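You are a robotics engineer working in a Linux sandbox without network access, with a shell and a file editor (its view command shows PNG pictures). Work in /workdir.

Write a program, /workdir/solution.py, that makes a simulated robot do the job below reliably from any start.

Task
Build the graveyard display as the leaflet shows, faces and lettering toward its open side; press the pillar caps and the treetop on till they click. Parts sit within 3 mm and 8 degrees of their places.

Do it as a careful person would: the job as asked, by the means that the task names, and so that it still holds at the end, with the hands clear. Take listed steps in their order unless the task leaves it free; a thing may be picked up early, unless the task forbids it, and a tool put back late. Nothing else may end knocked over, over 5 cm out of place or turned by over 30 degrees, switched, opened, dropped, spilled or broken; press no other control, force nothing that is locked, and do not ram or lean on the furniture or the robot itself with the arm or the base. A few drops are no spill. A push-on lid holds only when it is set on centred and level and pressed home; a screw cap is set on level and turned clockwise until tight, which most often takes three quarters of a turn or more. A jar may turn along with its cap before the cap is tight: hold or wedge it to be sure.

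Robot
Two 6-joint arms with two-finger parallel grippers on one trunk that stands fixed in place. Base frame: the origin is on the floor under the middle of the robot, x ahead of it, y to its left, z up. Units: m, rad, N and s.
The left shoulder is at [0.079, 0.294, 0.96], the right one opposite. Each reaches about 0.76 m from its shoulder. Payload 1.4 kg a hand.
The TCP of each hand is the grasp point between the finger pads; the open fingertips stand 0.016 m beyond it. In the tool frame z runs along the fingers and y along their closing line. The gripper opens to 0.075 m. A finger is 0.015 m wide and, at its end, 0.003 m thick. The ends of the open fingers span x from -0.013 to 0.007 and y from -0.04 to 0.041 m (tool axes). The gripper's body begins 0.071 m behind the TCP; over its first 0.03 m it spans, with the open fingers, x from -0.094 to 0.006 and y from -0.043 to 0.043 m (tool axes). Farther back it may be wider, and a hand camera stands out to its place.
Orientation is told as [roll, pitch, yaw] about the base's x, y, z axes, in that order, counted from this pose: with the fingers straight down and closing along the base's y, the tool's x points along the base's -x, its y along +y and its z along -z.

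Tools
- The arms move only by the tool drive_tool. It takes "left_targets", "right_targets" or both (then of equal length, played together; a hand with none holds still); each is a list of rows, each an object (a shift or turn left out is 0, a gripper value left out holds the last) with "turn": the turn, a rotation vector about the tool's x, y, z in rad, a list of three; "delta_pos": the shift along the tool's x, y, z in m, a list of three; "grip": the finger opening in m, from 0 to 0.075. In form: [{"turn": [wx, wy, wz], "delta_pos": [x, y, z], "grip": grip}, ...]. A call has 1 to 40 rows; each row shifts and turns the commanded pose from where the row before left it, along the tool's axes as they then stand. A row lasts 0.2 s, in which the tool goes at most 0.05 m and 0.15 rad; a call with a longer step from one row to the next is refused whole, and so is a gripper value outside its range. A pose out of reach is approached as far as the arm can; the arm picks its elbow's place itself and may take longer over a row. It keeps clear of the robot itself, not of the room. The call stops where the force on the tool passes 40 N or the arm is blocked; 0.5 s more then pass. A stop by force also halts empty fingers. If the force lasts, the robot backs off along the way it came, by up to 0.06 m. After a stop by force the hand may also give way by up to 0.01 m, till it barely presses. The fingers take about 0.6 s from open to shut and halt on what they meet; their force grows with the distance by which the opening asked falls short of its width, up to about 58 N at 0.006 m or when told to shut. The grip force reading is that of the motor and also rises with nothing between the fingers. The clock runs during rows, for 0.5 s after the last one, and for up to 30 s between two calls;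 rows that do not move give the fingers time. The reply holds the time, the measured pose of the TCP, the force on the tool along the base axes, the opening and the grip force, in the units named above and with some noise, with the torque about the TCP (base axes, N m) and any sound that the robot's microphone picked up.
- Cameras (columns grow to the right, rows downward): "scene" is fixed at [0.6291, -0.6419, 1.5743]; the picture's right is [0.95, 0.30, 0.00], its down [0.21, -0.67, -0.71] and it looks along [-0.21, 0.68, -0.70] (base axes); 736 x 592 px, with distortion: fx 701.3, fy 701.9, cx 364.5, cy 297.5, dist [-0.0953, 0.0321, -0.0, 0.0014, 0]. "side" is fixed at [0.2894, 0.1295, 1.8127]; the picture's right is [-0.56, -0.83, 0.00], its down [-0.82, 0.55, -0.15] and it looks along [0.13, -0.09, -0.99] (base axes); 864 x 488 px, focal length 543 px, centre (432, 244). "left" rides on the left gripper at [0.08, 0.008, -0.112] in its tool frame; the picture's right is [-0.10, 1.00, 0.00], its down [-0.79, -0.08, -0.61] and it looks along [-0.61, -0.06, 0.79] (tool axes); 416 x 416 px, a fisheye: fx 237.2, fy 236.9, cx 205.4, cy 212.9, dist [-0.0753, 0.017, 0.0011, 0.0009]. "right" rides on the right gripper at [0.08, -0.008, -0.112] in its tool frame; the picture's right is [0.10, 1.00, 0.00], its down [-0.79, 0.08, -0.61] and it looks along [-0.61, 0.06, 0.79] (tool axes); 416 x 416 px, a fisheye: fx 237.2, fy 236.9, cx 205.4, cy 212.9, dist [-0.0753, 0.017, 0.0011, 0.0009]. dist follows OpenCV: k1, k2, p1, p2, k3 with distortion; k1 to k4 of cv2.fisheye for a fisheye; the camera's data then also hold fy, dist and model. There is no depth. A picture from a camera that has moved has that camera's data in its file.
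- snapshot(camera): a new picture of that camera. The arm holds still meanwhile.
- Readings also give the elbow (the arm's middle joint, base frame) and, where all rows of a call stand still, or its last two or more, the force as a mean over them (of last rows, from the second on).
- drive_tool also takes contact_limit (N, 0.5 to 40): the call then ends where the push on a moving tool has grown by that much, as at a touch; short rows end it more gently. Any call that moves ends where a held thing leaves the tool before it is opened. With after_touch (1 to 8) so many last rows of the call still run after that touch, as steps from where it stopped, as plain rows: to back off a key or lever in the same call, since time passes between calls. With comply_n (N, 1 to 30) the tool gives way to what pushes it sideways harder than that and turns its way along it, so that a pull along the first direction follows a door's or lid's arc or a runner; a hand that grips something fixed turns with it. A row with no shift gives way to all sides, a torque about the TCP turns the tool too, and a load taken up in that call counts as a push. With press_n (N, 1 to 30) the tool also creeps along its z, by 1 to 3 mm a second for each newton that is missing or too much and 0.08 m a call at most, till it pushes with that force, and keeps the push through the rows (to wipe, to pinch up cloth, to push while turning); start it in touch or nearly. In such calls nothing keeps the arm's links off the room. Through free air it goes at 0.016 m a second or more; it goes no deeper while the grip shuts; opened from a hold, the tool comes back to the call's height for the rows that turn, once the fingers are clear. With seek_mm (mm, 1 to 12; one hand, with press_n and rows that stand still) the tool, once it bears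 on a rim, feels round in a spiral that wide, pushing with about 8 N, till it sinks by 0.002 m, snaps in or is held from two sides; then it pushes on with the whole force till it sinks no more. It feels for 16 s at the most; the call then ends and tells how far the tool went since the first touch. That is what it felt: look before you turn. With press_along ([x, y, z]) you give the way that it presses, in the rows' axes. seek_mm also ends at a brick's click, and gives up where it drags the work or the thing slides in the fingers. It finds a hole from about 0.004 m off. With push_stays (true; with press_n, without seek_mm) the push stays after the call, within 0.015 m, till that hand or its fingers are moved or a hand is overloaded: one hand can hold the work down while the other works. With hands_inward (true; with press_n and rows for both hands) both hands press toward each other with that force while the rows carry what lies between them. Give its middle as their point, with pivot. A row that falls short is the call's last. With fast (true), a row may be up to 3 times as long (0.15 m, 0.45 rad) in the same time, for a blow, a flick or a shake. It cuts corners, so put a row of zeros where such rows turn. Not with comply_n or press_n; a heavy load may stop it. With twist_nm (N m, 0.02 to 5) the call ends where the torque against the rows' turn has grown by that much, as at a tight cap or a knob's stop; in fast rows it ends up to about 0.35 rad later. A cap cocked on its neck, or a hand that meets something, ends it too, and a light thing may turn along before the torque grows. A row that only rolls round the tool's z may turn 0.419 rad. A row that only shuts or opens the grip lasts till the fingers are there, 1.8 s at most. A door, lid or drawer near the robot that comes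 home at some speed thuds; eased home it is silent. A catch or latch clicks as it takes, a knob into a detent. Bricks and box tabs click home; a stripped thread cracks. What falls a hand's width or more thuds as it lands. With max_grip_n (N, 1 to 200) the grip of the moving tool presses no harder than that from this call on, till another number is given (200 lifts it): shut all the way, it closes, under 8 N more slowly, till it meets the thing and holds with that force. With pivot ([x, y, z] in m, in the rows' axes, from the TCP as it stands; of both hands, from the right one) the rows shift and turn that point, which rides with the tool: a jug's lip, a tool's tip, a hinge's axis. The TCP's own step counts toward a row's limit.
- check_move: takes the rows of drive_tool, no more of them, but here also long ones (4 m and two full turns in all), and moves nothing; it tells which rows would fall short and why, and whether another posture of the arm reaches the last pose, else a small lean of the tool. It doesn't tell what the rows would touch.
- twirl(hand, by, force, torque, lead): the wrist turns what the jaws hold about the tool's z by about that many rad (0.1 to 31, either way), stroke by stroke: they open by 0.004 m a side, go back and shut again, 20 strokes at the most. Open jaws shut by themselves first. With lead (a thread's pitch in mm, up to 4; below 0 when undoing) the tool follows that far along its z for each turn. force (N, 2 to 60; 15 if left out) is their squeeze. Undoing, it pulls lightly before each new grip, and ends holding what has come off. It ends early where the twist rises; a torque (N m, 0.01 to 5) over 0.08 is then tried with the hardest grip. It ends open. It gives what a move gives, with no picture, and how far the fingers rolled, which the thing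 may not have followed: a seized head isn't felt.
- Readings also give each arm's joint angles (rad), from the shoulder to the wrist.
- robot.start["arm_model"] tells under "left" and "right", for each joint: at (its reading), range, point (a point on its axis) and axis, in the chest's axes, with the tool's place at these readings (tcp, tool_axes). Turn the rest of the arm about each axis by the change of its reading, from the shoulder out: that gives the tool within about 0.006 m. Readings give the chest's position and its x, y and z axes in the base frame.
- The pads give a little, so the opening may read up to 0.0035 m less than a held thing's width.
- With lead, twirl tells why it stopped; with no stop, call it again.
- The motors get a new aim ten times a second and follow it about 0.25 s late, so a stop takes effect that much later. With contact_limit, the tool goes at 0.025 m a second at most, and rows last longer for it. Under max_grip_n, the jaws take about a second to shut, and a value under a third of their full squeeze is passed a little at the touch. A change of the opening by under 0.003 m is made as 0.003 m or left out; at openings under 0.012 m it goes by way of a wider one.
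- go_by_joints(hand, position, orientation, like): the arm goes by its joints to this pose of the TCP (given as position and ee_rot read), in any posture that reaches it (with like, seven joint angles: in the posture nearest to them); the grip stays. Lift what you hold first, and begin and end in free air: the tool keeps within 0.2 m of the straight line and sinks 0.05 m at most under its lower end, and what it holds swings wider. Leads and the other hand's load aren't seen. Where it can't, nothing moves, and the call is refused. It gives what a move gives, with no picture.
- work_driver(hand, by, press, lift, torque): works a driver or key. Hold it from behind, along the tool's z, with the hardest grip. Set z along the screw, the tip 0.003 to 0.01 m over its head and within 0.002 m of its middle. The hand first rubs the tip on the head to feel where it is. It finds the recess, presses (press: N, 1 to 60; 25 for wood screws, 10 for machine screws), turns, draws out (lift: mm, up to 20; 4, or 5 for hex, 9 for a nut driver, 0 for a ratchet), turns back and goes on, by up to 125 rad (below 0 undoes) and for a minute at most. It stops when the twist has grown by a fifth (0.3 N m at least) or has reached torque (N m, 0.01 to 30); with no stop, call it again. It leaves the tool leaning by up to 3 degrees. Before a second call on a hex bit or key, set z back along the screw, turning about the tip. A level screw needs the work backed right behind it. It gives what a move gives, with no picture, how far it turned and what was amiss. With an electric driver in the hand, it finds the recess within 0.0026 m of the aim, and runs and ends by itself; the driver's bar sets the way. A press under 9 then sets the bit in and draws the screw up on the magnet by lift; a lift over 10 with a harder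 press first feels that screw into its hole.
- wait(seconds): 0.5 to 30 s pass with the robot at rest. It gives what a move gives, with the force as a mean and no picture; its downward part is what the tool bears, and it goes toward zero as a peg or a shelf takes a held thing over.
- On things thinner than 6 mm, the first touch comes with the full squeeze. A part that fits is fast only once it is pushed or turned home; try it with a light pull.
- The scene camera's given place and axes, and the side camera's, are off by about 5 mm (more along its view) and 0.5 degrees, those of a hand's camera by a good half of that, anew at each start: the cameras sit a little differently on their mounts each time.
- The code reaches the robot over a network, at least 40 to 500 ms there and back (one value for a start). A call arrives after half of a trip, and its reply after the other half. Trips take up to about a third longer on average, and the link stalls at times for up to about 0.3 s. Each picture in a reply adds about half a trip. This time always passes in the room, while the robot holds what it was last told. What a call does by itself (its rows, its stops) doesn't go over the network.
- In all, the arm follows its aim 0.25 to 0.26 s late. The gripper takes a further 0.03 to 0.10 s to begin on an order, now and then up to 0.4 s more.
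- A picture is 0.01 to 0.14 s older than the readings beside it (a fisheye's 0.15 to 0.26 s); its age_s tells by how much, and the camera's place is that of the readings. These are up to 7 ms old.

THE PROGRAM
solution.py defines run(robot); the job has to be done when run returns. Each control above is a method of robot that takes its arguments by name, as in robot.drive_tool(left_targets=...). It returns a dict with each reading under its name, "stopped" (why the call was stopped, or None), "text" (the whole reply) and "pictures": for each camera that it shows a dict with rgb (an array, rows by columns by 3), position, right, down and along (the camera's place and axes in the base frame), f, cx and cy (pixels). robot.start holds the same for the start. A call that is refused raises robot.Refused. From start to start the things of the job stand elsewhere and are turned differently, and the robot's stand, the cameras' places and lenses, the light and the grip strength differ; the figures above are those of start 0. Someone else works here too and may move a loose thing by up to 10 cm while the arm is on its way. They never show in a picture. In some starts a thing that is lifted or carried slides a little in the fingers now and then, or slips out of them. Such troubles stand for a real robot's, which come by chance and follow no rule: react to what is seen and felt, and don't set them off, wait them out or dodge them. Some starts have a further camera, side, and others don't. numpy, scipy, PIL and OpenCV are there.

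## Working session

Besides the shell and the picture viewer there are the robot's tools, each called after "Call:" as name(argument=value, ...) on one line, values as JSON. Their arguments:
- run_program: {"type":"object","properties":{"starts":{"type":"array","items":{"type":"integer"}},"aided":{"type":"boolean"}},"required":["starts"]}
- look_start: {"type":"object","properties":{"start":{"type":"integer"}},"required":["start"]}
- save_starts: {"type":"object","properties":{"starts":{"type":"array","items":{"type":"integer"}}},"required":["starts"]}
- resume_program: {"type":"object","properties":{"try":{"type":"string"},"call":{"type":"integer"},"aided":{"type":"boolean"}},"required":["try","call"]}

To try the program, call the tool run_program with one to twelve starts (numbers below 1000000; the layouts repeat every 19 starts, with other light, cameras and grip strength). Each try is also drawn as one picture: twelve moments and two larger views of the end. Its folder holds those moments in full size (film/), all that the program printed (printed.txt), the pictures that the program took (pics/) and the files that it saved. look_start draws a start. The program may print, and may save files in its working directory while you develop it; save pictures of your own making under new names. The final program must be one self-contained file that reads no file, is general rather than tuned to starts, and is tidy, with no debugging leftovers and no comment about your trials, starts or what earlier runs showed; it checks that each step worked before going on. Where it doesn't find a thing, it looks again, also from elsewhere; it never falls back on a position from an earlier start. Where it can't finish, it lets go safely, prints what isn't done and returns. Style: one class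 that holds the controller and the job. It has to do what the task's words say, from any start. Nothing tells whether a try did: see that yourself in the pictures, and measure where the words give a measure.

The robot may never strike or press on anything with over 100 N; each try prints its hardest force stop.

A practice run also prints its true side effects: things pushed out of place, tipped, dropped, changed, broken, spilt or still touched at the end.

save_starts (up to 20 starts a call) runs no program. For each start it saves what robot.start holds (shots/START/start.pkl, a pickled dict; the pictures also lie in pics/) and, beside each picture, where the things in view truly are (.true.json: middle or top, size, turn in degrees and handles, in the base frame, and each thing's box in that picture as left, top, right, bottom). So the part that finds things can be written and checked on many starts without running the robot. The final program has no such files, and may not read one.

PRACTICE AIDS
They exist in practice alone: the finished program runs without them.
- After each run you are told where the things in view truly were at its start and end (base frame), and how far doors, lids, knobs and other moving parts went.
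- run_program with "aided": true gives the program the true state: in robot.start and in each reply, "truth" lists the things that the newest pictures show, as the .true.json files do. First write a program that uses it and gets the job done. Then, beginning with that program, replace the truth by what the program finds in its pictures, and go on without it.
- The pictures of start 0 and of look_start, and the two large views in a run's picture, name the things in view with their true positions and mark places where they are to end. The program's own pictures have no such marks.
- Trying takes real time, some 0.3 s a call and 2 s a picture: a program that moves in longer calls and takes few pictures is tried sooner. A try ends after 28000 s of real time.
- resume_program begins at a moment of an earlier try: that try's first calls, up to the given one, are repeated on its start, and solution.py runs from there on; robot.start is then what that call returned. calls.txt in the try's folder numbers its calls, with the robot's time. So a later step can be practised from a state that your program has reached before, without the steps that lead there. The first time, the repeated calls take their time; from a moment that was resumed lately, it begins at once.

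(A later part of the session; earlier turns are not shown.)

Call:
run_program(starts=[1014,1033,1052,1071,1016,1035,1054,1020,1009,1013,1017,1021])

```text
start 1014: the program ran to its end; ended at 2694 s after 1138 calls; force stops 0; side effects: none; picture: runs/087_start1014/film.png
truly, at the start (base frame, m): display plinth middle [0.609, 0.001, 0.753], turned -40.0 degrees; stone pillar middle [0.35, 0.056, 0.772], turned 129.0 degrees; stone pillar middle [0.537, 0.31, 0.772], turned -75.0 degrees; stone pillar middle [0.496, -0.08, 0.772], turned -39.0 degrees; stone pillar middle [0.377, 0.106, 0.772], turned 14.0 degrees; fence panel middle [0.516, 0.17, 0.766], turned -45.0 degrees; fence panel middle [0.489, 0.143, 0.766], turned -45.0 degrees; fence panel middle [0.462, 0.116, 0.766], turned -45.0 degrees; headstone middle [0.564, 0.166, 0.767], turned 112.0 degrees; stone cross middle [0.771, -0.135, 0.773], turned -45.0 degrees; tree trunk middle [0.81, -0.173, 0.78], turned -45.0 degrees; moss mound middle [0.427, -0.088, 0.753], turned -79.0 degrees; orange model pumpkin middle [0.559, -0.238, 0.755], turned 52.0 degrees; yellow model pumpkin middle [0.621, -0.224, 0.752], turned 99.0 degrees; model ghost middle [0.448, 0.022, 0.76], turned 160.0 degrees; tiny doll middle [0.581, -0.189, 0.762], turned 88.0 degrees
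truly, at the end (base frame, m): display plinth middle [0.492, -0.08, 0.753], turned -41.0 degrees; stone pillar middle [0.485, 0.016, 0.776], turned 139.0 degrees; stone pillar middle [0.499, -0.176, 0.776], turned -41.0 degrees; stone pillar middle [0.396, -0.087, 0.776], turned -41.0 degrees; stone pillar middle [0.588, -0.073, 0.776], turned -40.0 degrees; fence panel middle [0.543, -0.125, 0.778], turned -130.0 degrees; fence panel middle [0.441, -0.036, 0.778], turned -131.0 degrees; fence panel middle [0.536, -0.028, 0.778], turned -41.0 degrees; headstone middle [0.52, -0.054, 0.771], turned -41.0 degrees; stone cross middle [0.549, -0.079, 0.773], turned -41.0 degrees; tree trunk middle [0.488, -0.029, 0.779], turned 12.0 degrees; moss mound middle [0.498, -0.079, 0.757], turned 139.0 degrees; orange model pumpkin middle [0.52, -0.111, 0.771], turned -92.0 degrees; yellow model pumpkin middle [0.438, -0.088, 0.768], turned 138.0 degrees; model ghost middle [0.462, -0.056, 0.776], turned -40.0 degrees; tiny doll middle [0.465, -0.121, 0.778], turned -38.0 degrees

start 1033: the program ran to its end; ended at 2222 s after 892 calls; force stops 0; side effects: none; picture: runs/087_start1033/film.png
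truly, at the start (base frame, m): display plinth middle [0.609, 0.001, 0.753], turned -40.0 degrees; stone pillar middle [0.35, 0.056, 0.772], turned 129.0 degrees; stone pillar middle [0.537, 0.31, 0.772], turned -75.0 degrees; stone pillar middle [0.496, -0.08, 0.772], turned -39.0 degrees; stone pillar middle [0.377, 0.105, 0.772], turned 14.0 degrees; fence panel middle [0.516, 0.17, 0.766], turned -45.0 degrees; fence panel middle [0.489, 0.143, 0.766], turned -45.0 degrees; fence panel middle [0.462, 0.116, 0.766], turned -45.0 degrees; headstone middle [0.564, 0.166, 0.767], turned 111.0 degrees; stone cross middle [0.771, -0.135, 0.773], turned -45.0 degrees; tree trunk middle [0.81, -0.173, 0.78], turned -45.0 degrees; moss mound middle [0.427, -0.088, 0.753], turned -79.0 degrees; orange model pumpkin middle [0.559, -0.238, 0.755], turned 52.0 degrees; yellow model pumpkin middle [0.621, -0.224, 0.752], turned 99.0 degrees; model ghost middle [0.448, 0.022, 0.76], turned 160.0 degrees; tiny doll middle [0.581, -0.19, 0.762], turned 87.0 degrees
truly, at the end (base frame, m): display plinth middle [0.493, -0.09, 0.753], turned -41.0 degrees; stone pillar middle [0.486, 0.006, 0.776], turned 139.0 degrees; stone pillar middle [0.5, -0.186, 0.776], turned -131.0 degrees; stone pillar middle [0.397, -0.097, 0.776], turned -41.0 degrees; stone pillar middle [0.588, -0.083, 0.776], turned -41.0 degrees; fence panel middle [0.544, -0.134, 0.778], turned -131.0 degrees; fence panel middle [0.441, -0.046, 0.778], turned -131.0 degrees; fence panel middle [0.537, -0.039, 0.778], turned -41.0 degrees; headstone middle [0.521, -0.064, 0.771], turned -41.0 degrees; stone cross middle [0.55, -0.088, 0.773], turned -40.0 degrees; tree trunk middle [0.489, -0.039, 0.779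], turned 20.0 degrees; moss mound middle [0.498, -0.089, 0.757], turned 139.0 degrees; orange model pumpkin middle [0.52, -0.121, 0.771], turned -88.0 degrees; yellow model pumpkin middle [0.438, -0.098, 0.768], turned 143.0 degrees; model ghost middle [0.463, -0.067, 0.776], turned -41.0 degrees; tiny doll middle [0.465, -0.13, 0.778], turned -38.0 degrees

start 1052: the program ran to its end; ended at 2094 s after 925 calls; force stops 1, the hardest at 40 N; side effects: none; picture: runs/087_start1052/film.png
truly, at the start (base frame, m): display plinth middle [0.609, 0.001, 0.753], turned -40.0 degrees; stone pillar middle [0.35, 0.056, 0.772], turned 129.0 degrees; stone pillar middle [0.537, 0.31, 0.772], turned -75.0 degrees; stone pillar middle [0.496, -0.08, 0.772], turned -39.0 degrees; stone pillar middle [0.377, 0.105, 0.772], turned 14.0 degrees; fence panel middle [0.516, 0.17, 0.766], turned -45.0 degrees; fence panel middle [0.489, 0.143, 0.766], turned -45.0 degrees; fence panel middle [0.462, 0.116, 0.766], turned -45.0 degrees; headstone middle [0.564, 0.166, 0.767], turned 111.0 degrees; stone cross middle [0.771, -0.135, 0.773], turned -45.0 degrees; tree trunk middle [0.81, -0.173, 0.78], turned -45.0 degrees; moss mound middle [0.427, -0.088, 0.753], turned -79.0 degrees; orange model pumpkin middle [0.559, -0.238, 0.755], turned 52.0 degrees; yellow model pumpkin middle [0.621, -0.224, 0.752], turned 99.0 degrees; model ghost middle [0.448, 0.022, 0.76], turned 160.0 degrees; tiny doll middle [0.581, -0.19, 0.762], turned 87.0 degrees
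truly, at the end (base frame, m): display plinth middle [0.495, -0.091, 0.753], turned -40.0 degrees; stone pillar middle [0.399, -0.099, 0.776], turned 140.0 degrees; stone pillar middle [0.503, -0.187, 0.776], turned 140.0 degrees; stone pillar middle [0.488, 0.005, 0.776], turned 50.0 degrees; stone pillar middle [0.591, -0.084, 0.776], turned -41.0 degrees; fence panel middle [0.547, -0.136, 0.778], turned -130.0 degrees; fence panel middle [0.443, -0.048, 0.778], turned -130.0 degrees; fence panel middle [0.54, -0.04, 0.778], turned -40.0 degrees; headstone middle [0.523, -0.065, 0.771], turned -40.0 degrees; stone cross middle [0.552, -0.09, 0.773], turned -40.0 degrees; tree trunk middle [0.491, -0.04, 0.779], turned 28.0 degrees; moss mound middle [0.5, -0.091, 0.757], turned 140.0 degrees; orange model pumpkin middle [0.523, -0.122, 0.771], turned -96.0 degrees; yellow model pumpkin middle [0.441, -0.1, 0.768], turned 143.0 degrees; model ghost middle [0.465, -0.068, 0.776], turned -36.0 degrees; tiny doll middle [0.469, -0.132, 0.778], turned -38.0 degrees

start 1071: the program ran to its end; ended at 2480 s after 1005 calls; force stops 0; side effects: none; picture: runs/087_start1071/film.png
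truly, at the start (base frame, m): display plinth middle [0.609, 0.001, 0.753], turned -40.0 degrees; stone pillar middle [0.35, 0.056, 0.772], turned 129.0 degrees; stone pillar middle [0.537, 0.31, 0.772], turned -75.0 degrees; stone pillar middle [0.496, -0.08, 0.772], turned -39.0 degrees; stone pillar middle [0.377, 0.105, 0.772], turned 14.0 degrees; fence panel middle [0.516, 0.17, 0.766], turned -45.0 degrees; fence panel middle [0.489, 0.143, 0.766], turned -45.0 degrees; fence panel middle [0.462, 0.116, 0.766], turned -45.0 degrees; headstone middle [0.564, 0.166, 0.767], turned 111.0 degrees; stone cross middle [0.771, -0.135, 0.773], turned -45.0 degrees; tree trunk middle [0.81, -0.173, 0.78], turned -45.0 degrees; moss mound middle [0.427, -0.088, 0.753], turned -79.0 degrees; orange model pumpkin middle [0.559, -0.238, 0.755], turned 52.0 degrees; yellow model pumpkin middle [0.621, -0.224, 0.752], turned 99.0 degrees; model ghost middle [0.448, 0.022, 0.76], turned 160.0 degrees; tiny doll middle [0.581, -0.19, 0.762], turned 87.0 degrees
truly, at the end (base frame, m): display plinth middle [0.491, -0.091, 0.753], turned -42.0 degrees; stone pillar middle [0.587, -0.086, 0.776], turned 48.0 degrees; stone pillar middle [0.495, -0.187, 0.776], turned -132.0 degrees; stone pillar middle [0.487, 0.006, 0.776], turned 47.0 degrees; stone pillar middle [0.395, -0.095, 0.776], turned 48.0 degrees; fence panel middle [0.541, -0.136, 0.778], turned -132.0 degrees; fence panel middle [0.441, -0.045, 0.778], turned -132.0 degrees; fence panel middle [0.537, -0.04, 0.778], turned -42.0 degrees; headstone middle [0.52, -0.065, 0.771], turned -42.0 degrees; stone cross middle [0.548, -0.091, 0.773], turned -42.0 degrees; tree trunk middle [0.489, -0.04, 0.779],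 turned 11.0 degrees; moss mound middle [0.496, -0.09, 0.757], turned 138.0 degrees; orange model pumpkin middle [0.518, -0.123, 0.771], turned -90.0 degrees; yellow model pumpkin middle [0.437, -0.097, 0.768], turned 124.0 degrees; model ghost middle [0.462, -0.066, 0.776], turned -42.0 degrees; tiny doll middle [0.463, -0.13, 0.778], turned -43.0 degrees

start 1016: the program ran to its end; ended at 1662 s after 774 calls; force stops 0; side effects: none; picture: runs/087_start1016/film.png
truly, at the start (base frame, m): display plinth middle [0.615, 0.004, 0.753], turned -85.0 degrees; stone pillar middle [0.442, 0.208, 0.772], turned 154.0 degrees; stone pillar middle [0.534, 0.183, 0.772], turned 24.0 degrees; stone pillar middle [0.804, 0.235, 0.772], turned 28.0 degrees; stone pillar middle [0.491, 0.225, 0.772], turned -103.0 degrees; fence panel middle [0.685, 0.205, 0.766], turned -90.0 degrees; fence panel middle [0.647, 0.205, 0.766], turned -90.0 degrees; fence panel middle [0.609, 0.205, 0.766], turned -90.0 degrees; headstone middle [0.492, 0.065, 0.767], turned -175.0 degrees; stone cross middle [0.65, -0.191, 0.773], turned -90.0 degrees; tree trunk middle [0.65, -0.245, 0.78], turned -90.0 degrees; moss mound middle [0.531, -0.196, 0.753], turned -41.0 degrees; orange model pumpkin middle [0.438, -0.261, 0.755], turned -95.0 degrees; yellow model pumpkin middle [0.439, -0.032, 0.752], turned -13.0 degrees; model ghost middle [0.493, -0.012, 0.76], turned 170.0 degrees; tiny doll middle [0.569, -0.251, 0.762], turned -30.0 degrees
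truly, at the end (base frame, m): display plinth middle [0.485, 0.008, 0.753], turned -85.0 degrees; stone pillar middle [0.547, 0.082, 0.776], turned -175.0 degrees; stone pillar middle [0.411, 0.07, 0.776], turned 5.0 degrees; stone pillar middle [0.423, -0.065, 0.776], turned 5.0 degrees; stone pillar middle [0.558, -0.054, 0.776], turned -85.0 degrees; fence panel middle [0.478, 0.075, 0.778], turned 5.0 degrees; fence panel middle [0.491, -0.059, 0.778], turned 5.0 degrees; fence panel middle [0.552, 0.013, 0.778], turned -85.0 degrees; headstone middle [0.523, 0.007, 0.771], turned -85.0 degrees; stone cross middle [0.526, -0.03, 0.773], turned -84.0 degrees; tree trunk middle [0.518, 0.047, 0.779], turned -58.0 degrees; moss mound middle [0.489, 0.004, 0.757], turned 95.0 degrees; orange model pumpkin middle [0.482, -0.033, 0.771], turned -39.0 degrees; yellow model pumpkin middle [0.44, 0.041, 0.768], turned 162.0 degrees; model ghost middle [0.479, 0.045, 0.776], turned -88.0 degrees; tiny doll middle [0.437, -0.002, 0.778], turned -86.0 degrees

start 1035: the program ran to its end; ended at 1801 s after 773 calls; force stops 0; side effects: none; picture: runs/087_start1035/film.png
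truly, at the start (base frame, m): display plinth middle [0.615, 0.004, 0.753], turned -85.0 degrees; stone pillar middle [0.442, 0.208, 0.772], turned 154.0 degrees; stone pillar middle [0.534, 0.183, 0.772], turned 24.0 degrees; stone pillar middle [0.804, 0.235, 0.772], turned 28.0 degrees; stone pillar middle [0.491, 0.225, 0.772], turned -103.0 degrees; fence panel middle [0.685, 0.205, 0.766], turned -90.0 degrees; fence panel middle [0.647, 0.205, 0.766], turned -90.0 degrees; fence panel middle [0.609, 0.205, 0.766], turned -90.0 degrees; headstone middle [0.492, 0.065, 0.767], turned -175.0 degrees; stone cross middle [0.65, -0.191, 0.773], turned -90.0 degrees; tree trunk middle [0.65, -0.245, 0.78], turned -90.0 degrees; moss mound middle [0.531, -0.196, 0.753], turned -41.0 degrees; orange model pumpkin middle [0.438, -0.261, 0.755], turned -95.0 degrees; yellow model pumpkin middle [0.439, -0.032, 0.752], turned -13.0 degrees; model ghost middle [0.493, -0.012, 0.76], turned 170.0 degrees; tiny doll middle [0.569, -0.251, 0.762], turned -30.0 degrees
truly, at the end (base frame, m): display plinth middle [0.485, 0.009, 0.753], turned -83.0 degrees; stone pillar middle [0.544, 0.085, 0.776], turned -173.0 degrees; stone pillar middle [0.409, 0.068, 0.776], turned 7.0 degrees; stone pillar middle [0.426, -0.066, 0.776], turned 7.0 degrees; stone pillar middle [0.561, -0.049, 0.776], turned -83.0 degrees; fence panel middle [0.476, 0.076, 0.778], turned 7.0 degrees; fence panel middle [0.494, -0.058, 0.778], turned 7.0 degrees; fence panel middle [0.552, 0.017, 0.778], turned -83.0 degrees; headstone middle [0.523, 0.01, 0.771], turned -83.0 degrees; stone cross middle [0.528, -0.027, 0.773], turned -83.0 degrees; tree trunk middle [0.516, 0.049, 0.779], turned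 -53.0 degrees; moss mound middle [0.49, 0.005, 0.757], turned 97.0 degrees; orange model pumpkin middle [0.484, -0.032, 0.771], turned -46.0 degrees; yellow model pumpkin middle [0.438, 0.04, 0.768], turned 169.0 degrees; model ghost middle [0.478, 0.047, 0.776], turned -81.0 degrees; tiny doll middle [0.438, -0.002, 0.778], turned -83.0 degrees

start 1054: the program ran to its end; ended at 2103 s after 840 calls; force stops 0; side effects: none; picture: runs/087_start1054/film.png
truly, at the start (base frame, m): display plinth middle [0.615, 0.004, 0.753], turned -85.0 degrees; stone pillar middle [0.442, 0.208, 0.772], turned 154.0 degrees; stone pillar middle [0.534, 0.183, 0.772], turned 24.0 degrees; stone pillar middle [0.804, 0.235, 0.772], turned 28.0 degrees; stone pillar middle [0.491, 0.225, 0.772], turned -103.0 degrees; fence panel middle [0.685, 0.205, 0.766], turned -90.0 degrees; fence panel middle [0.647, 0.205, 0.766], turned -90.0 degrees; fence panel middle [0.609, 0.205, 0.766], turned -90.0 degrees; headstone middle [0.492, 0.065, 0.767], turned -175.0 degrees; stone cross middle [0.65, -0.191, 0.773], turned -90.0 degrees; tree trunk middle [0.65, -0.245, 0.78], turned -90.0 degrees; moss mound middle [0.531, -0.196, 0.753], turned -41.0 degrees; orange model pumpkin middle [0.438, -0.261, 0.755], turned -95.0 degrees; yellow model pumpkin middle [0.439, -0.032, 0.752], turned -13.0 degrees; model ghost middle [0.493, -0.012, 0.76], turned 170.0 degrees; tiny doll middle [0.569, -0.251, 0.762], turned -30.0 degrees
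truly, at the end (base frame, m): display plinth middle [0.489, 0.012, 0.753], turned -83.0 degrees; stone pillar middle [0.548, 0.088, 0.776], turned -172.0 degrees; stone pillar middle [0.413, 0.071, 0.776], turned 7.0 degrees; stone pillar middle [0.43, -0.064, 0.776], turned 7.0 degrees; stone pillar middle [0.614, -0.08, 0.75], turned -98.0 degrees; fence panel middle [0.479, 0.079, 0.778], turned 7.0 degrees; fence panel middle [0.498, -0.056, 0.778], turned 7.0 degrees; fence panel middle [0.568, 0.014, 0.758], turned -68.0 degrees; headstone middle [0.527, 0.013, 0.771], turned -83.0 degrees; stone cross middle [0.532, -0.025, 0.773], turned -82.0 degrees; tree trunk middle [0.52, 0.052, 0.779], turned -85.0 degrees; moss mound middle [0.494, 0.009, 0.757], turned 98.0 degrees; orange model pumpkin middle [0.489, -0.029, 0.771], turned -31.0 degrees; yellow model pumpkin middle [0.443, 0.043, 0.768], turned 163.0 degrees; model ghost middle [0.482, 0.049, 0.776], turned -80.0 degrees; tiny doll middle [0.442, 0.001, 0.778], turned -85.0 degrees

start 1020: the program ran to its end; ended at 2755 s after 1007 calls; force stops 1, the hardest at 43 N; side effects: none; picture: runs/087_start1020/film.png
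truly, at the start (base frame, m): display plinth middle [0.376, 0.064, 0.753], turned -86.0 degrees; stone pillar middle [0.293, 0.188, 0.772], turned -106.0 degrees; stone pillar middle [0.313, 0.292, 0.772], turned 161.0 degrees; stone pillar middle [0.544, 0.345, 0.772], turned -51.0 degrees; stone pillar middle [0.59, 0.304, 0.772], turned 29.0 degrees; fence panel middle [0.485, 0.255, 0.766], turned -90.0 degrees; fence panel middle [0.447, 0.255, 0.766], turned -90.0 degrees; fence panel middle [0.409, 0.255, 0.766], turned -90.0 degrees; headstone middle [0.375, -0.125, 0.767], turned 29.0 degrees; stone cross middle [0.45, -0.141, 0.773], turned -90.0 degrees; tree trunk middle [0.45, -0.195, 0.78], turned -90.0 degrees; moss mound middle [0.235, 0.027, 0.753], turned -140.0 degrees; orange model pumpkin middle [0.294, -0.089, 0.755], turned -107.0 degrees; yellow model pumpkin middle [0.509, -0.147, 0.752], turned 106.0 degrees; model ghost middle [0.363, -0.236, 0.76], turned -176.0 degrees; tiny doll middle [0.354, -0.168, 0.762], turned -3.0 degrees
truly, at the end (base frame, m): display plinth middle [0.471, 0.03, 0.753], turned -90.0 degrees; stone pillar middle [0.539, -0.038, 0.776], turned 0.0 degrees; stone pillar middle [0.539, 0.098, 0.776], turned 90.0 degrees; stone pillar middle [0.403, 0.098, 0.776], turned 180.0 degrees; stone pillar middle [0.403, -0.038, 0.776], turned -90.0 degrees; fence panel middle [0.471, -0.038, 0.778], turned 0.0 degrees; fence panel middle [0.471, 0.098, 0.778], turned 0.0 degrees; fence panel middle [0.539, 0.029, 0.778], turned -90.0 degrees; headstone middle [0.509, 0.026, 0.771], turned -90.0 degrees; stone cross middle [0.509, -0.012, 0.773], turned -90.0 degrees; tree trunk middle [0.507, 0.066, 0.779], turned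 -42.0 degrees; moss mound middle [0.475, 0.026, 0.757], turned 90.0 degrees; orange model pumpkin middle [0.465, -0.011, 0.771], turned 108.0 degrees; yellow model pumpkin middle [0.429, 0.066, 0.768], turned -40.0 degrees; model ghost middle [0.469, 0.068, 0.776], turned -92.0 degrees; tiny doll middle [0.422, 0.025, 0.778], turned -96.0 degrees

start 1009: the program ran to its end; ended at 1273 s after 597 calls; force stops 0; side effects: none; picture: runs/087_start1009/film.png
truly, at the start (base frame, m): display plinth middle [0.498, 0.115, 0.753], turned -92.0 degrees; stone pillar middle [0.278, 0.394, 0.772], turned 77.0 degrees; stone pillar middle [0.293, 0.256, 0.772], turned 135.0 degrees; stone pillar middle [0.368, 0.201, 0.772], turned -70.0 degrees; stone pillar middle [0.356, 0.293, 0.772], turned 171.0 degrees; fence panel middle [0.535, 0.305, 0.766], turned -90.0 degrees; fence panel middle [0.497, 0.305, 0.766], turned -90.0 degrees; fence panel middle [0.459, 0.305, 0.766], turned -90.0 degrees; headstone middle [0.546, -0.015, 0.745], turned -30.0 degrees; stone cross middle [0.5, -0.091, 0.773], turned -90.0 degrees; tree trunk middle [0.5, -0.145, 0.78], turned -90.0 degrees; moss mound middle [0.307, 0.011, 0.753], turned -82.0 degrees; orange model pumpkin middle [0.304, 0.173, 0.755], turned -43.0 degrees; yellow model pumpkin middle [0.308, 0.062, 0.752], turned -43.0 degrees; model ghost middle [0.361, 0.032, 0.76], turned 139.0 degrees; tiny doll middle [0.287, -0.097, 0.762], turned 135.0 degrees
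truly, at the end (base frame, m): display plinth middle [0.499, 0.115, 0.753], turned -92.0 degrees; stone pillar middle [0.429, 0.049, 0.776], turned -2.0 degrees; stone pillar middle [0.433, 0.185, 0.776], turned 88.0 degrees; stone pillar middle [0.569, 0.181, 0.776], turned -2.0 degrees; stone pillar middle [0.565, 0.045, 0.776], turned 88.0 degrees; fence panel middle [0.497, 0.047, 0.778], turned 179.0 degrees; fence panel middle [0.502, 0.183, 0.778], turned -1.0 degrees; fence panel middle [0.567, 0.113, 0.778], turned -92.0 degrees; headstone middle [0.537, 0.11, 0.771], turned -92.0 degrees; stone cross middle [0.536, 0.072, 0.773], turned -92.0 degrees; tree trunk middle [0.536, 0.15, 0.779], turned -60.0 degrees; moss mound middle [0.503, 0.111, 0.757], turned -92.0 degrees; orange model pumpkin middle [0.492, 0.074, 0.771], turned -78.0 degrees; yellow model pumpkin middle [0.459, 0.152, 0.768], turned 169.0 degrees; model ghost middle [0.498, 0.153, 0.776], turned -90.0 degrees; tiny doll middle [0.45, 0.111, 0.778], turned -92.0 degrees

start 1013: the program ran to its end; ended at 1878 s after 881 calls; force stops 0; side effects: none; picture: runs/087_start1013/film.png
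truly, at the start (base frame, m): display plinth middle [0.574, 0.132, 0.753], turned -89.0 degrees; stone pillar middle [0.425, 0.283, 0.772], turned 27.0 degrees; stone pillar middle [0.457, 0.176, 0.772], turned 67.0 degrees; stone pillar middle [0.706, 0.357, 0.772], turned -50.0 degrees; stone pillar middle [0.458, 0.242, 0.772], turned -128.0 degrees; fence panel middle [0.635, 0.305, 0.766], turned -90.0 degrees; fence panel middle [0.597, 0.305, 0.766], turned -90.0 degrees; fence panel middle [0.559, 0.305, 0.766], turned -90.0 degrees; headstone middle [0.645, -0.223, 0.767], turned -15.0 degrees; stone cross middle [0.6, -0.091, 0.773], turned -90.0 degrees; tree trunk middle [0.6, -0.145, 0.78], turned -90.0 degrees; moss mound middle [0.649, -0.002, 0.753], turned -114.0 degrees; orange model pumpkin middle [0.52, 0.252, 0.755], turned 160.0 degrees; yellow model pumpkin middle [0.476, 0.337, 0.752], turned 94.0 degrees; model ghost middle [0.738, -0.182, 0.76], turned 156.0 degrees; tiny doll middle [0.449, 0.011, 0.762], turned -155.0 degrees
truly, at the end (base frame, m): display plinth middle [0.444, 0.129, 0.753], turned -87.0 degrees; stone pillar middle [0.515, 0.064, 0.776], turned 3.0 degrees; stone pillar middle [0.509, 0.2, 0.776], turned -87.0 degrees; stone pillar middle [0.379, 0.059, 0.776], turned -87.0 degrees; stone pillar middle [0.373, 0.194, 0.776], turned 93.0 degrees; fence panel middle [0.447, 0.061, 0.778], turned -178.0 degrees; fence panel middle [0.441, 0.198, 0.778], turned -177.0 degrees; fence panel middle [0.512, 0.133, 0.778], turned 92.0 degrees; headstone middle [0.482, 0.127, 0.771], turned -87.0 degrees; stone cross middle [0.484, 0.089, 0.773], turned -88.0 degrees; tree trunk middle [0.479, 0.167, 0.779], turned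 -58.0 degrees; moss mound middle [0.448, 0.125, 0.757], turned -88.0 degrees; orange model pumpkin middle [0.44, 0.088, 0.771], turned 122.0 degrees; yellow model pumpkin middle [0.401, 0.163, 0.768], turned 58.0 degrees; model ghost middle [0.441, 0.167, 0.776], turned -87.0 degrees; tiny doll middle [0.396, 0.122, 0.778], turned -88.0 degrees

start 1017: the program ran to its end; ended at 1762 s after 809 calls; force stops 0; side effects: none; picture: runs/087_start1017/film.png
truly, at the start (base frame, m): display plinth middle [0.645, 0.046, 0.753], turned -95.0 degrees; stone pillar middle [0.464, 0.19, 0.772], turned 2.0 degrees; stone pillar middle [0.523, 0.325, 0.772], turned 10.0 degrees; stone pillar middle [0.55, 0.267, 0.772], turned 120.0 degrees; stone pillar middle [0.525, 0.167, 0.772], turned -103.0 degrees; fence panel middle [0.685, 0.255, 0.766], turned -90.0 degrees; fence panel middle [0.647, 0.255, 0.766], turned -90.0 degrees; fence panel middle [0.609, 0.255, 0.766], turned -90.0 degrees; headstone middle [0.413, 0.189, 0.767], turned -87.0 degrees; stone cross middle [0.65, -0.141, 0.773], turned -90.0 degrees; tree trunk middle [0.65, -0.195, 0.78], turned -90.0 degrees; moss mound middle [0.472, 0.119, 0.753], turned 68.0 degrees; orange model pumpkin middle [0.528, -0.189, 0.755], turned -29.0 degrees; yellow model pumpkin middle [0.529, -0.086, 0.752], turned -163.0 degrees; model ghost middle [0.528, -0.136, 0.76], turned 107.0 degrees; tiny doll middle [0.71, -0.094, 0.762], turned -59.0 degrees
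truly, at the end (base frame, m): display plinth middle [0.487, 0.049, 0.753], turned -93.0 degrees; stone pillar middle [0.559, 0.113, 0.776], turned -3.0 degrees; stone pillar middle [0.552, -0.023, 0.776], turned -3.0 degrees; stone pillar middle [0.416, -0.016, 0.776], turned 87.0 degrees; stone pillar middle [0.423, 0.12, 0.776], turned -93.0 degrees; fence panel middle [0.491, 0.117, 0.778], turned -3.0 degrees; fence panel middle [0.484, -0.019, 0.778], turned -3.0 degrees; fence panel middle [0.555, 0.046, 0.778], turned -93.0 degrees; headstone middle [0.525, 0.042, 0.771], turned -93.0 degrees; stone cross middle [0.523, 0.005, 0.773], turned -93.0 degrees; tree trunk middle [0.525, 0.083, 0.779], turned -29.0 degrees; moss mound middle [0.492, 0.044, 0.757], turned -93.0 degrees; orange model pumpkin middle [0.479, 0.008, 0.771], turned 19.0 degrees; yellow model pumpkin middle [0.447, 0.087, 0.768], turned -130.0 degrees; model ghost middle [0.488, 0.087, 0.776], turned -89.0 degrees; tiny doll middle [0.438, 0.045, 0.778], turned -94.0 degrees

start 1021: the program ran to its end; ended at 1248 s after 634 calls; force stops 1, the hardest at 40 N; side effects: none; picture: runs/087_start1021/film.png
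truly, at the start (base frame, m): display plinth middle [0.628, 0.05, 0.753], turned -85.0 degrees; stone pillar middle [0.47, 0.09, 0.772], turned -4.0 degrees; stone pillar middle [0.518, 0.202, 0.772], turned 145.0 degrees; stone pillar middle [0.473, 0.355, 0.772], turned -124.0 degrees; stone pillar middle [0.475, -0.022, 0.772], turned -178.0 degrees; fence panel middle [0.685, 0.255, 0.766], turned -90.0 degrees; fence panel middle [0.647, 0.255, 0.766], turned -90.0 degrees; fence panel middle [0.609, 0.255, 0.766], turned -90.0 degrees; headstone middle [0.491, -0.072, 0.767], turned -62.0 degrees; stone cross middle [0.65, -0.141, 0.773], turned -90.0 degrees; tree trunk middle [0.65, -0.195, 0.78], turned -90.0 degrees; moss mound middle [0.44, -0.18, 0.753], turned -103.0 degrees; orange model pumpkin middle [0.589, -0.103, 0.755], turned 155.0 degrees; yellow model pumpkin middle [0.431, -0.014, 0.752], turned -44.0 degrees; model ghost middle [0.506, 0.252, 0.76], turned 99.0 degrees; tiny doll middle [0.445, -0.126, 0.762], turned -110.0 degrees
truly, at the end (base frame, m): display plinth middle [0.484, 0.087, 0.753], turned -86.0 degrees; stone pillar middle [0.547, 0.16, 0.776], turned 5.0 degrees; stone pillar middle [0.411, 0.149, 0.776], turned 94.0 degrees; stone pillar middle [0.558, 0.024, 0.776], turned -176.0 degrees; stone pillar middle [0.422, 0.014, 0.776], turned -176.0 degrees; fence panel middle [0.478, 0.154, 0.778], turned 4.0 degrees; fence panel middle [0.491, 0.019, 0.778], turned 4.0 degrees; fence panel middle [0.552, 0.091, 0.778], turned -85.0 degrees; headstone middle [0.522, 0.085, 0.771], turned -86.0 degrees; stone cross middle [0.526, 0.048, 0.773], turned -86.0 degrees; tree trunk middle [0.517, 0.125, 0.779], turned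 -62.0 degrees; moss mound middle [0.488, 0.083, 0.757], turned -86.0 degrees; orange model pumpkin middle [0.482, 0.045, 0.771], turned -177.0 degrees; yellow model pumpkin middle [0.44, 0.12, 0.768], turned 138.0 degrees; model ghost middle [0.479, 0.124, 0.776], turned -81.0 degrees; tiny doll middle [0.437, 0.078, 0.778], turned -85.0 degrees
```

```bash
cd /workdir; cat tools/brief.py | head -30; python tools/brief.py 087 0 | cut -c1-260
```

```text
import sys,re,glob
# usage: brief.py RUNPREFIX [level]
lev=int(sys.argv[2]) if len(sys.argv)>2 else 1
_p=print; seen={}
def print(*a):
    k=re.sub(r'[-\d. ]+','',' '.join(map(str,a)))
    if a[0]=='==': seen.clear()
    seen[k]=seen.get(k,0)+1
    if seen[k]<=3: _p(*a, *(['(more of these hidden)'] if seen[k]==3 else []))
for d in sorted(glob.glob(f'/workdir/runs/{sys.argv[1]}*')):
    n=0; print('==',d.split('/')[-1]); tb=False; late=False; plans=0; plan=None
    for l in open(d+'/printed.txt'):
        l=re.sub(' +',' ',l.rstrip()); w=l.split()
        if l.startswith('Traceback'): tb=True
        if tb and w and 'END' not in l: print(l[:150]); continue
        if len(w)<2: continue
        if w[1]=='try': n+=1
        elif w[1]=='PLAN':
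            n=0; late=True; plans+=1; plan=re.sub(r'cpu\d+ ','',l)[:115]
            if lev: print(plan); plan=None
        elif w[1]=='PLACED':
            if lev and (w[-1] in('True','False')) or 'False' in w: print('  ',n,l[:120])
        elif w[1] in('TROUBLE','!','END','GAP') or w[0] in('Not','The') or (w[1]=='FOUND' and late and lev) or (lev and w[1] in('DRAG','FACED','handle','fork')):
            if w[1]=='!' and 'snap' in l: continue
            if plan and w[1] in('TROUBLE','!'): print(plan); plan=None
            print('  ',l[:150], f'plans {plans}' if w[1]=='END' else '')
== 087_start1009
   The graveyard display is built. 
   597 END t 1272.6 cpu 162 real 1463 mem 249 plans 23
== 087_start1013
306 PLAN t695 aside ghost [402.7 -7.0] left cost 0.6 to [398.7 4.4] tilts 10 10 w22 z20 lean False
   312 TROUBLE the fingers do not get to the ghost 
373 PLAN t868 trunk [598.0 -150.9] right cost 1.6 to trunk tilts 40 53 w13 z52 lean False
   447 TROUBLE the trunk does not go in 
   The graveyard display is built. 
   881 END t 1877.6 cpu 177 real 1967 mem 249 plans 35
== 087_start1014
172 PLAN t436 cross [777.2 -141.2] right cost 6.9 to cross tilts 69 65 w12 z54 lean False
   242 TROUBLE the cross does not go in 
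243 PLAN t562 aside cross [544.7 -83.9] right cost 3.9 to [599.2 -258.1] tilts 64 64 w12 z53 lean False
   249 TROUBLE the cross is not where it was 
346 PLAN t852 cross [612.5 -234.3] right cost 12.9 to cross tilts 30 60 w28 z42 lean False
   357 TROUBLE there is no room for the hand 
371 PLAN t922 cross [613.9 -233.3] right cost 11.8 to cross tilts 30 60 w28 z42 lean False (more of these hidden)
   382 TROUBLE there is no room for the hand 
   5 433 PLACED cross [-0.0 -0.0 0.0 -0.0 -0.0 0.3] False
   1 551 PLACED trunk [-0.0 -0.0 0.0 0.0 0.0 0.3] False
650 PLAN t1567 front right pillar [539.4 312.5] left cost 2.3 to front right pillar tilts 40 40 w18 z49 lean False
   729 TROUBLE the pillar does not go in 
730 PLAN t1718 aside pillar [496.4 -177.4] left cost 1.1 to [395.1 18.2] tilts 61 61 w18 z49 lean False
   736 TROUBLE the pillar is not where it was 
   The graveyard display is built. 
   1138 END t 2694.0 cpu 265 real 2733 mem 246 plans 43
== 087_start1016
425 PLAN t903 front right pillar [805.7 229.3] left cost 12.7 to [440.3 -237.8] tilts 70 70 w25 z54 lean True
   427 TROUBLE there is no room for the hand 
508 PLAN t1071 left fence [686.4 200.8] left cost 7.8 to left fence tilts 32 20 w4 z39 lean True
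   521 ! stopped in row 5 (left hand): the arm was blocked; the commanded pose is now the measured one ['stopped in row 5 (left hand): the arm was blocke 
   522 ! stopped in row 5 (left hand): the arm was blocked; the commanded pose is now the measured one ['stopped in row 5 (left hand): the arm was blocke 
   523 ! stopped in row 5 (left hand): the arm was blocked; the commanded pose is now the measured one ['stopped in row 5 (left hand): the arm was blocke  (more of these hidden)
   1 585 PLACED ghost [-0.5 0.1 0.2 -0.6 -0.3 6.3] False 4 4
   1 773 PLACED back left pillar [0.7 0.3 2.5 -0.2 0.6 -0.3] False 2 2
   The graveyard display is built. 
   774 END t 1661.5 cpu 160 real 1778 mem 246 plans 31
== 087_start1017
   22 TROUBLE the arm did not get through 
274 PLAN t666 trunk [638.8 -210.7] right cost 1.4 to trunk tilts 30 30 w14 z54 lean False
   276 TROUBLE there is no room for the hand 
   11 352 PLACED trunk [-1.0 -0.0 1.5 4.0 6.5 0.2] False 4 4
   The graveyard display is built. 
   809 END t 1761.5 cpu 152 real 1818 mem 249 plans 28
== 087_start1020
310 PLAN t721 front right pillar [590.8 308.0] left cost 1.3 to front right pillar tilts 40 40 w18 z49 lean False
   347 ! stopped in row 6 (left hand): the held thing left the tool; the commanded pose is now the measured one ['stopped in row 6 (left hand): the held  
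   348 TROUBLE the pillar has slipped out of the fingers 
363 PLAN t836 front right pillar [312.4 -14.0] left cost 8.2 to [339.0 281.8] tilts 2 2 w18 z37 lean False
   375 ! stopped in row 9 (left hand): the held thing left the tool; the commanded pose is now the measured one ['stopped in row 9 (left hand): the held  
   376 TROUBLE the pillar has slipped out of the fingers 
   490 ! stopped in row 5 (left hand): the force on the tool passed its limit at 43 N (the readings are from after the stop); the commanded pose is now t 
   557 TROUBLE the fingers have shut on something 
   562 TROUBLE the pillar is not where it was 
581 PLAN t1719 front right pillar [503.2 47.4] right cost 33.9 to [312.0 -12.8] tilts 29 56 w18 z49 lean True
   592 TROUBLE the fingers do not get to the pillar 
626 PLAN t1848 front right pillar [323.0 310.9] left cost 0.8 to front right pillar tilts 10 10 w18 z49 lean False
   650 TROUBLE no way to move the fence 
651 PLAN t1912 back fence [408.7 258.6] right cost 11.4 to back fence tilts 48 45 w4 z39 lean True
   665 ! stopped in row 5 (right hand): the arm was blocked; the commanded pose is now the measured one ['stopped in row 5 (right hand): the arm was bloc 
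   666 ! stopped in row 5 (right hand): the arm was blocked; the commanded pose is now the measured one ['stopped in row 5 (right hand): the arm was bloc 
   667 ! stopped in row 5 (right hand): the arm was blocked; the commanded pose is now the measured one ['stopped in row 5 (right hand): the arm was bloc  (more of these hidden)
689 PLAN t2012 left fence [485.1 258.3] left cost 0.7 to left fence tilts 10 10 w4 z39 lean False
   695 TROUBLE the fingers do not get to the fence 
   1 749 PLACED ghost [-0.6 -0.6 0.0 -0.9 -0.4 5.2] False 4 4
   1 749 PLACED doll [0.0 -0.3 0.5 1.3 0.7 -6.5] False 4 4
   The graveyard display is built. 
   1007 END t 2754.8 cpu 566 real 2812 mem 248 plans 32
== 087_start1021
394 PLAN t760 left fence [693.3 259.4] left cost 8.1 to left fence tilts 32 20 w4 z39 lean True
   399 ! stopped in row 1 (left hand): the force on the tool passed its limit at 40 N (the readings are from after the stop); the commanded pose is now t 
   413 ! stopped in row 5 (left hand): the arm was blocked; the commanded pose is now the measured one ['stopped in row 5 (left hand): the arm was blocke 
   414 ! stopped in row 5 (left hand): the arm was blocked; the commanded pose is now the measured one ['stopped in row 5 (left hand): the arm was blocke 
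   The graveyard display is built. 
   634 END t 1248.4 cpu 125 real 1370 mem 245 plans 24
== 087_start1033
163 PLAN t418 cross [775.3 -138.3] right cost 7.0 to cross tilts 69 67 w12 z53 lean False
   234 TROUBLE the cross does not go in 
235 PLAN t556 aside cross [549.8 -89.6] right cost 3.9 to [620.5 -278.9] tilts 64 64 w12 z53 lean False
   241 TROUBLE the cross is not where it was 
   3 442 PLACED trunk [0.0 -0.0 0.0 0.0 0.0 0.2] False
   3 459 PLACED doll [-0.1 -0.2 -0.2 1.1 -0.0 5.2] False 4 4
   The graveyard display is built. 
   892 END t 2221.5 cpu 198 real 2278 mem 251 plans 33
== 087_start1035
489 PLAN t1113 left fence [686.0 202.8] left cost 7.7 to left fence tilts 32 20 w4 z39 lean True
   501 ! stopped in row 5 (left hand): the arm was blocked; the commanded pose is now the measured one ['stopped in row 5 (left hand): the arm was blocke 
   502 ! stopped in row 5 (left hand): the arm was blocked; the commanded pose is now the measured one ['stopped in row 5 (left hand): the arm was blocke 
   503 ! stopped in row 5 (left hand): the arm was blocked; the commanded pose is now the measured one ['stopped in row 5 (left hand): the arm was blocke  (more of these hidden)
609 PLAN t1399 back right cap [438.8 -175.8] right cost 4.6 to back right cap tilts 22 22 w23 z7 lean False
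   612 TROUBLE the cap is not where it was 
   The graveyard display is built. 
   773 END t 1801.4 cpu 189 real 1895 mem 251 plans 29
== 087_start1052
154 PLAN t354 cross [775.7 -138.2] right cost 9.9 to cross tilts 69 68 w12 z54 lean True
   166 ! stopped in row 5 (right hand): the arm was blocked; the commanded pose is now the measured one ['stopped in row 5 (right hand): the arm was bloc 
   167 ! stopped in row 5 (right hand): the arm was blocked; the commanded pose is now the measured one ['stopped in row 5 (right hand): the arm was bloc 
171 PLAN t389 cross [784.5 -138.9] right cost 6.8 to cross tilts 70 64 w12 z53 lean False
   242 TROUBLE the cross does not go in 
   253 GAP cap [413.4 72.9 740.0] -579/839 
   271 GAP cap [331.9 96.0 740.0] -892/1006 
268 PLAN t580 cross [385.7 101.5] right cost 1.9 to cross tilts 20 20 w28 z42 lean False
   276 TROUBLE the fingers did not get the cross 
456 PLAN t1066 trunk [814.1 -176.9] right cost 13.9 to trunk tilts 76 76 w6 z66 lean True
   458 TROUBLE there is no room for the hand 
696 PLAN t1555 right fence [466.1 113.8] right cost 3.5 to right fence tilts 24 20 w4 z39 lean True
   702 ! stopped in row 1 (right hand): the force on the tool passed its limit at 40 N (the readings are from after the stop); the commanded pose is now  
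   704 TROUBLE the fingers did not get the fence 
   The graveyard display is built. 
   925 END t 2094.2 cpu 211 real 2053 mem 250 plans 37
== 087_start1054
220 PLAN t578 headstone [540.4 282.1] left cost 3.7 to [542.5 281.2] tilts 0 0 w30 z34 lean False
   226 ! stopped in row 6 (left hand): the held thing left the tool; the commanded pose is now the measured one ['stopped in row 6 (left hand): the held  
   227 TROUBLE the headstone has slipped out of the fingers 
361 PLAN t937 trunk [648.6 -252.4] right cost 1.4 to trunk tilts 40 40 w14 z54 lean False
   363 TROUBLE there is no room for the hand 
364 PLAN t945 trunk [646.7 -253.2] right cost 1.9 to trunk tilts 36 50 w14 z54 lean False
   366 TROUBLE there is no room for the hand 
674 PLAN t1643 back right cap [440.8 -236.6] right cost 4.5 to back right cap tilts 23 23 w23 z7 lean False
   700 ! None ['heard: thud'] 
   1 702 PLACED back right cap [0.9 0.7 0.0 0.0 0.0 0.5] False
   703 TROUBLE the arm did not get through 
   704 TROUBLE the arm did not get through 
   705 TROUBLE the arm did not get through  (more of these hidden)
   1 839 PLACED back fence [-1.1 0.6 2.4 1.2 1.0 0.3] False 3 3
   The graveyard display is built. 
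   840 END t 2102.5 cpu 211 real 2117 mem 254 plans 32
== 087_start1071
177 PLAN t452 cross [774.4 -137.5] right cost 9.8 to cross tilts 69 68 w12 z54 lean True
   189 ! stopped in row 5 (right hand): the arm was blocked; the commanded pose is now the measured one ['stopped in row 5 (right hand): the arm was bloc 
   190 ! stopped in row 5 (right hand): the arm was blocked; the commanded pose is now the measured one ['stopped in row 5 (right hand): the arm was bloc 
   191 ! stopped in row 5 (right hand): the arm was blocked; the commanded pose is now the measured one ['stopped in row 5 (right hand): the arm was bloc  (more of these hidden)
196 PLAN t496 cross [783.1 -141.3] right cost 7.5 to cross tilts 71 69 w12 z53 lean False
   267 TROUBLE the cross does not go in 
   276 GAP cross [618.7 -280.1 739.2] -749/1103 
   1 353 PLACED cross [0.0 0.0 0.0 -0.0 -0.0 0.2] False
   2 481 PLACED trunk [0.0 0.0 0.0 0.0 0.0 0.5] False
   2 490 PLACED ghost [0.2 -0.1 0.4 0.0 0.5 5.3] False 4 4
644 PLAN t1571 left fence [491.6 141.4] right cost 5.6 to left fence tilts 25 10 w4 z39 lean True
682 PLAN t1659 right fence [518.6 168.4] left cost 6.1 to slot 1 tilts 10 10 w4 z39 lean False
   688 TROUBLE the fingers do not get to the fence 
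776 PLAN t1883 back right cap [325.6 11.0] right cost 5.6 to back right cap tilts 25 25 w23 z7 lean False
   1 974 PLACED doll [-0.2 0.6 0.3 1.1 0.4 5.4] False 4 4
   1 1004 PLACED trunk [0.6 0.4 -0.4 6.7 -4.0 0.4] False 2 2
   The graveyard display is built. 
   1005 END t 2479.8 cpu 225 real 2465 mem 252 plans 36
```

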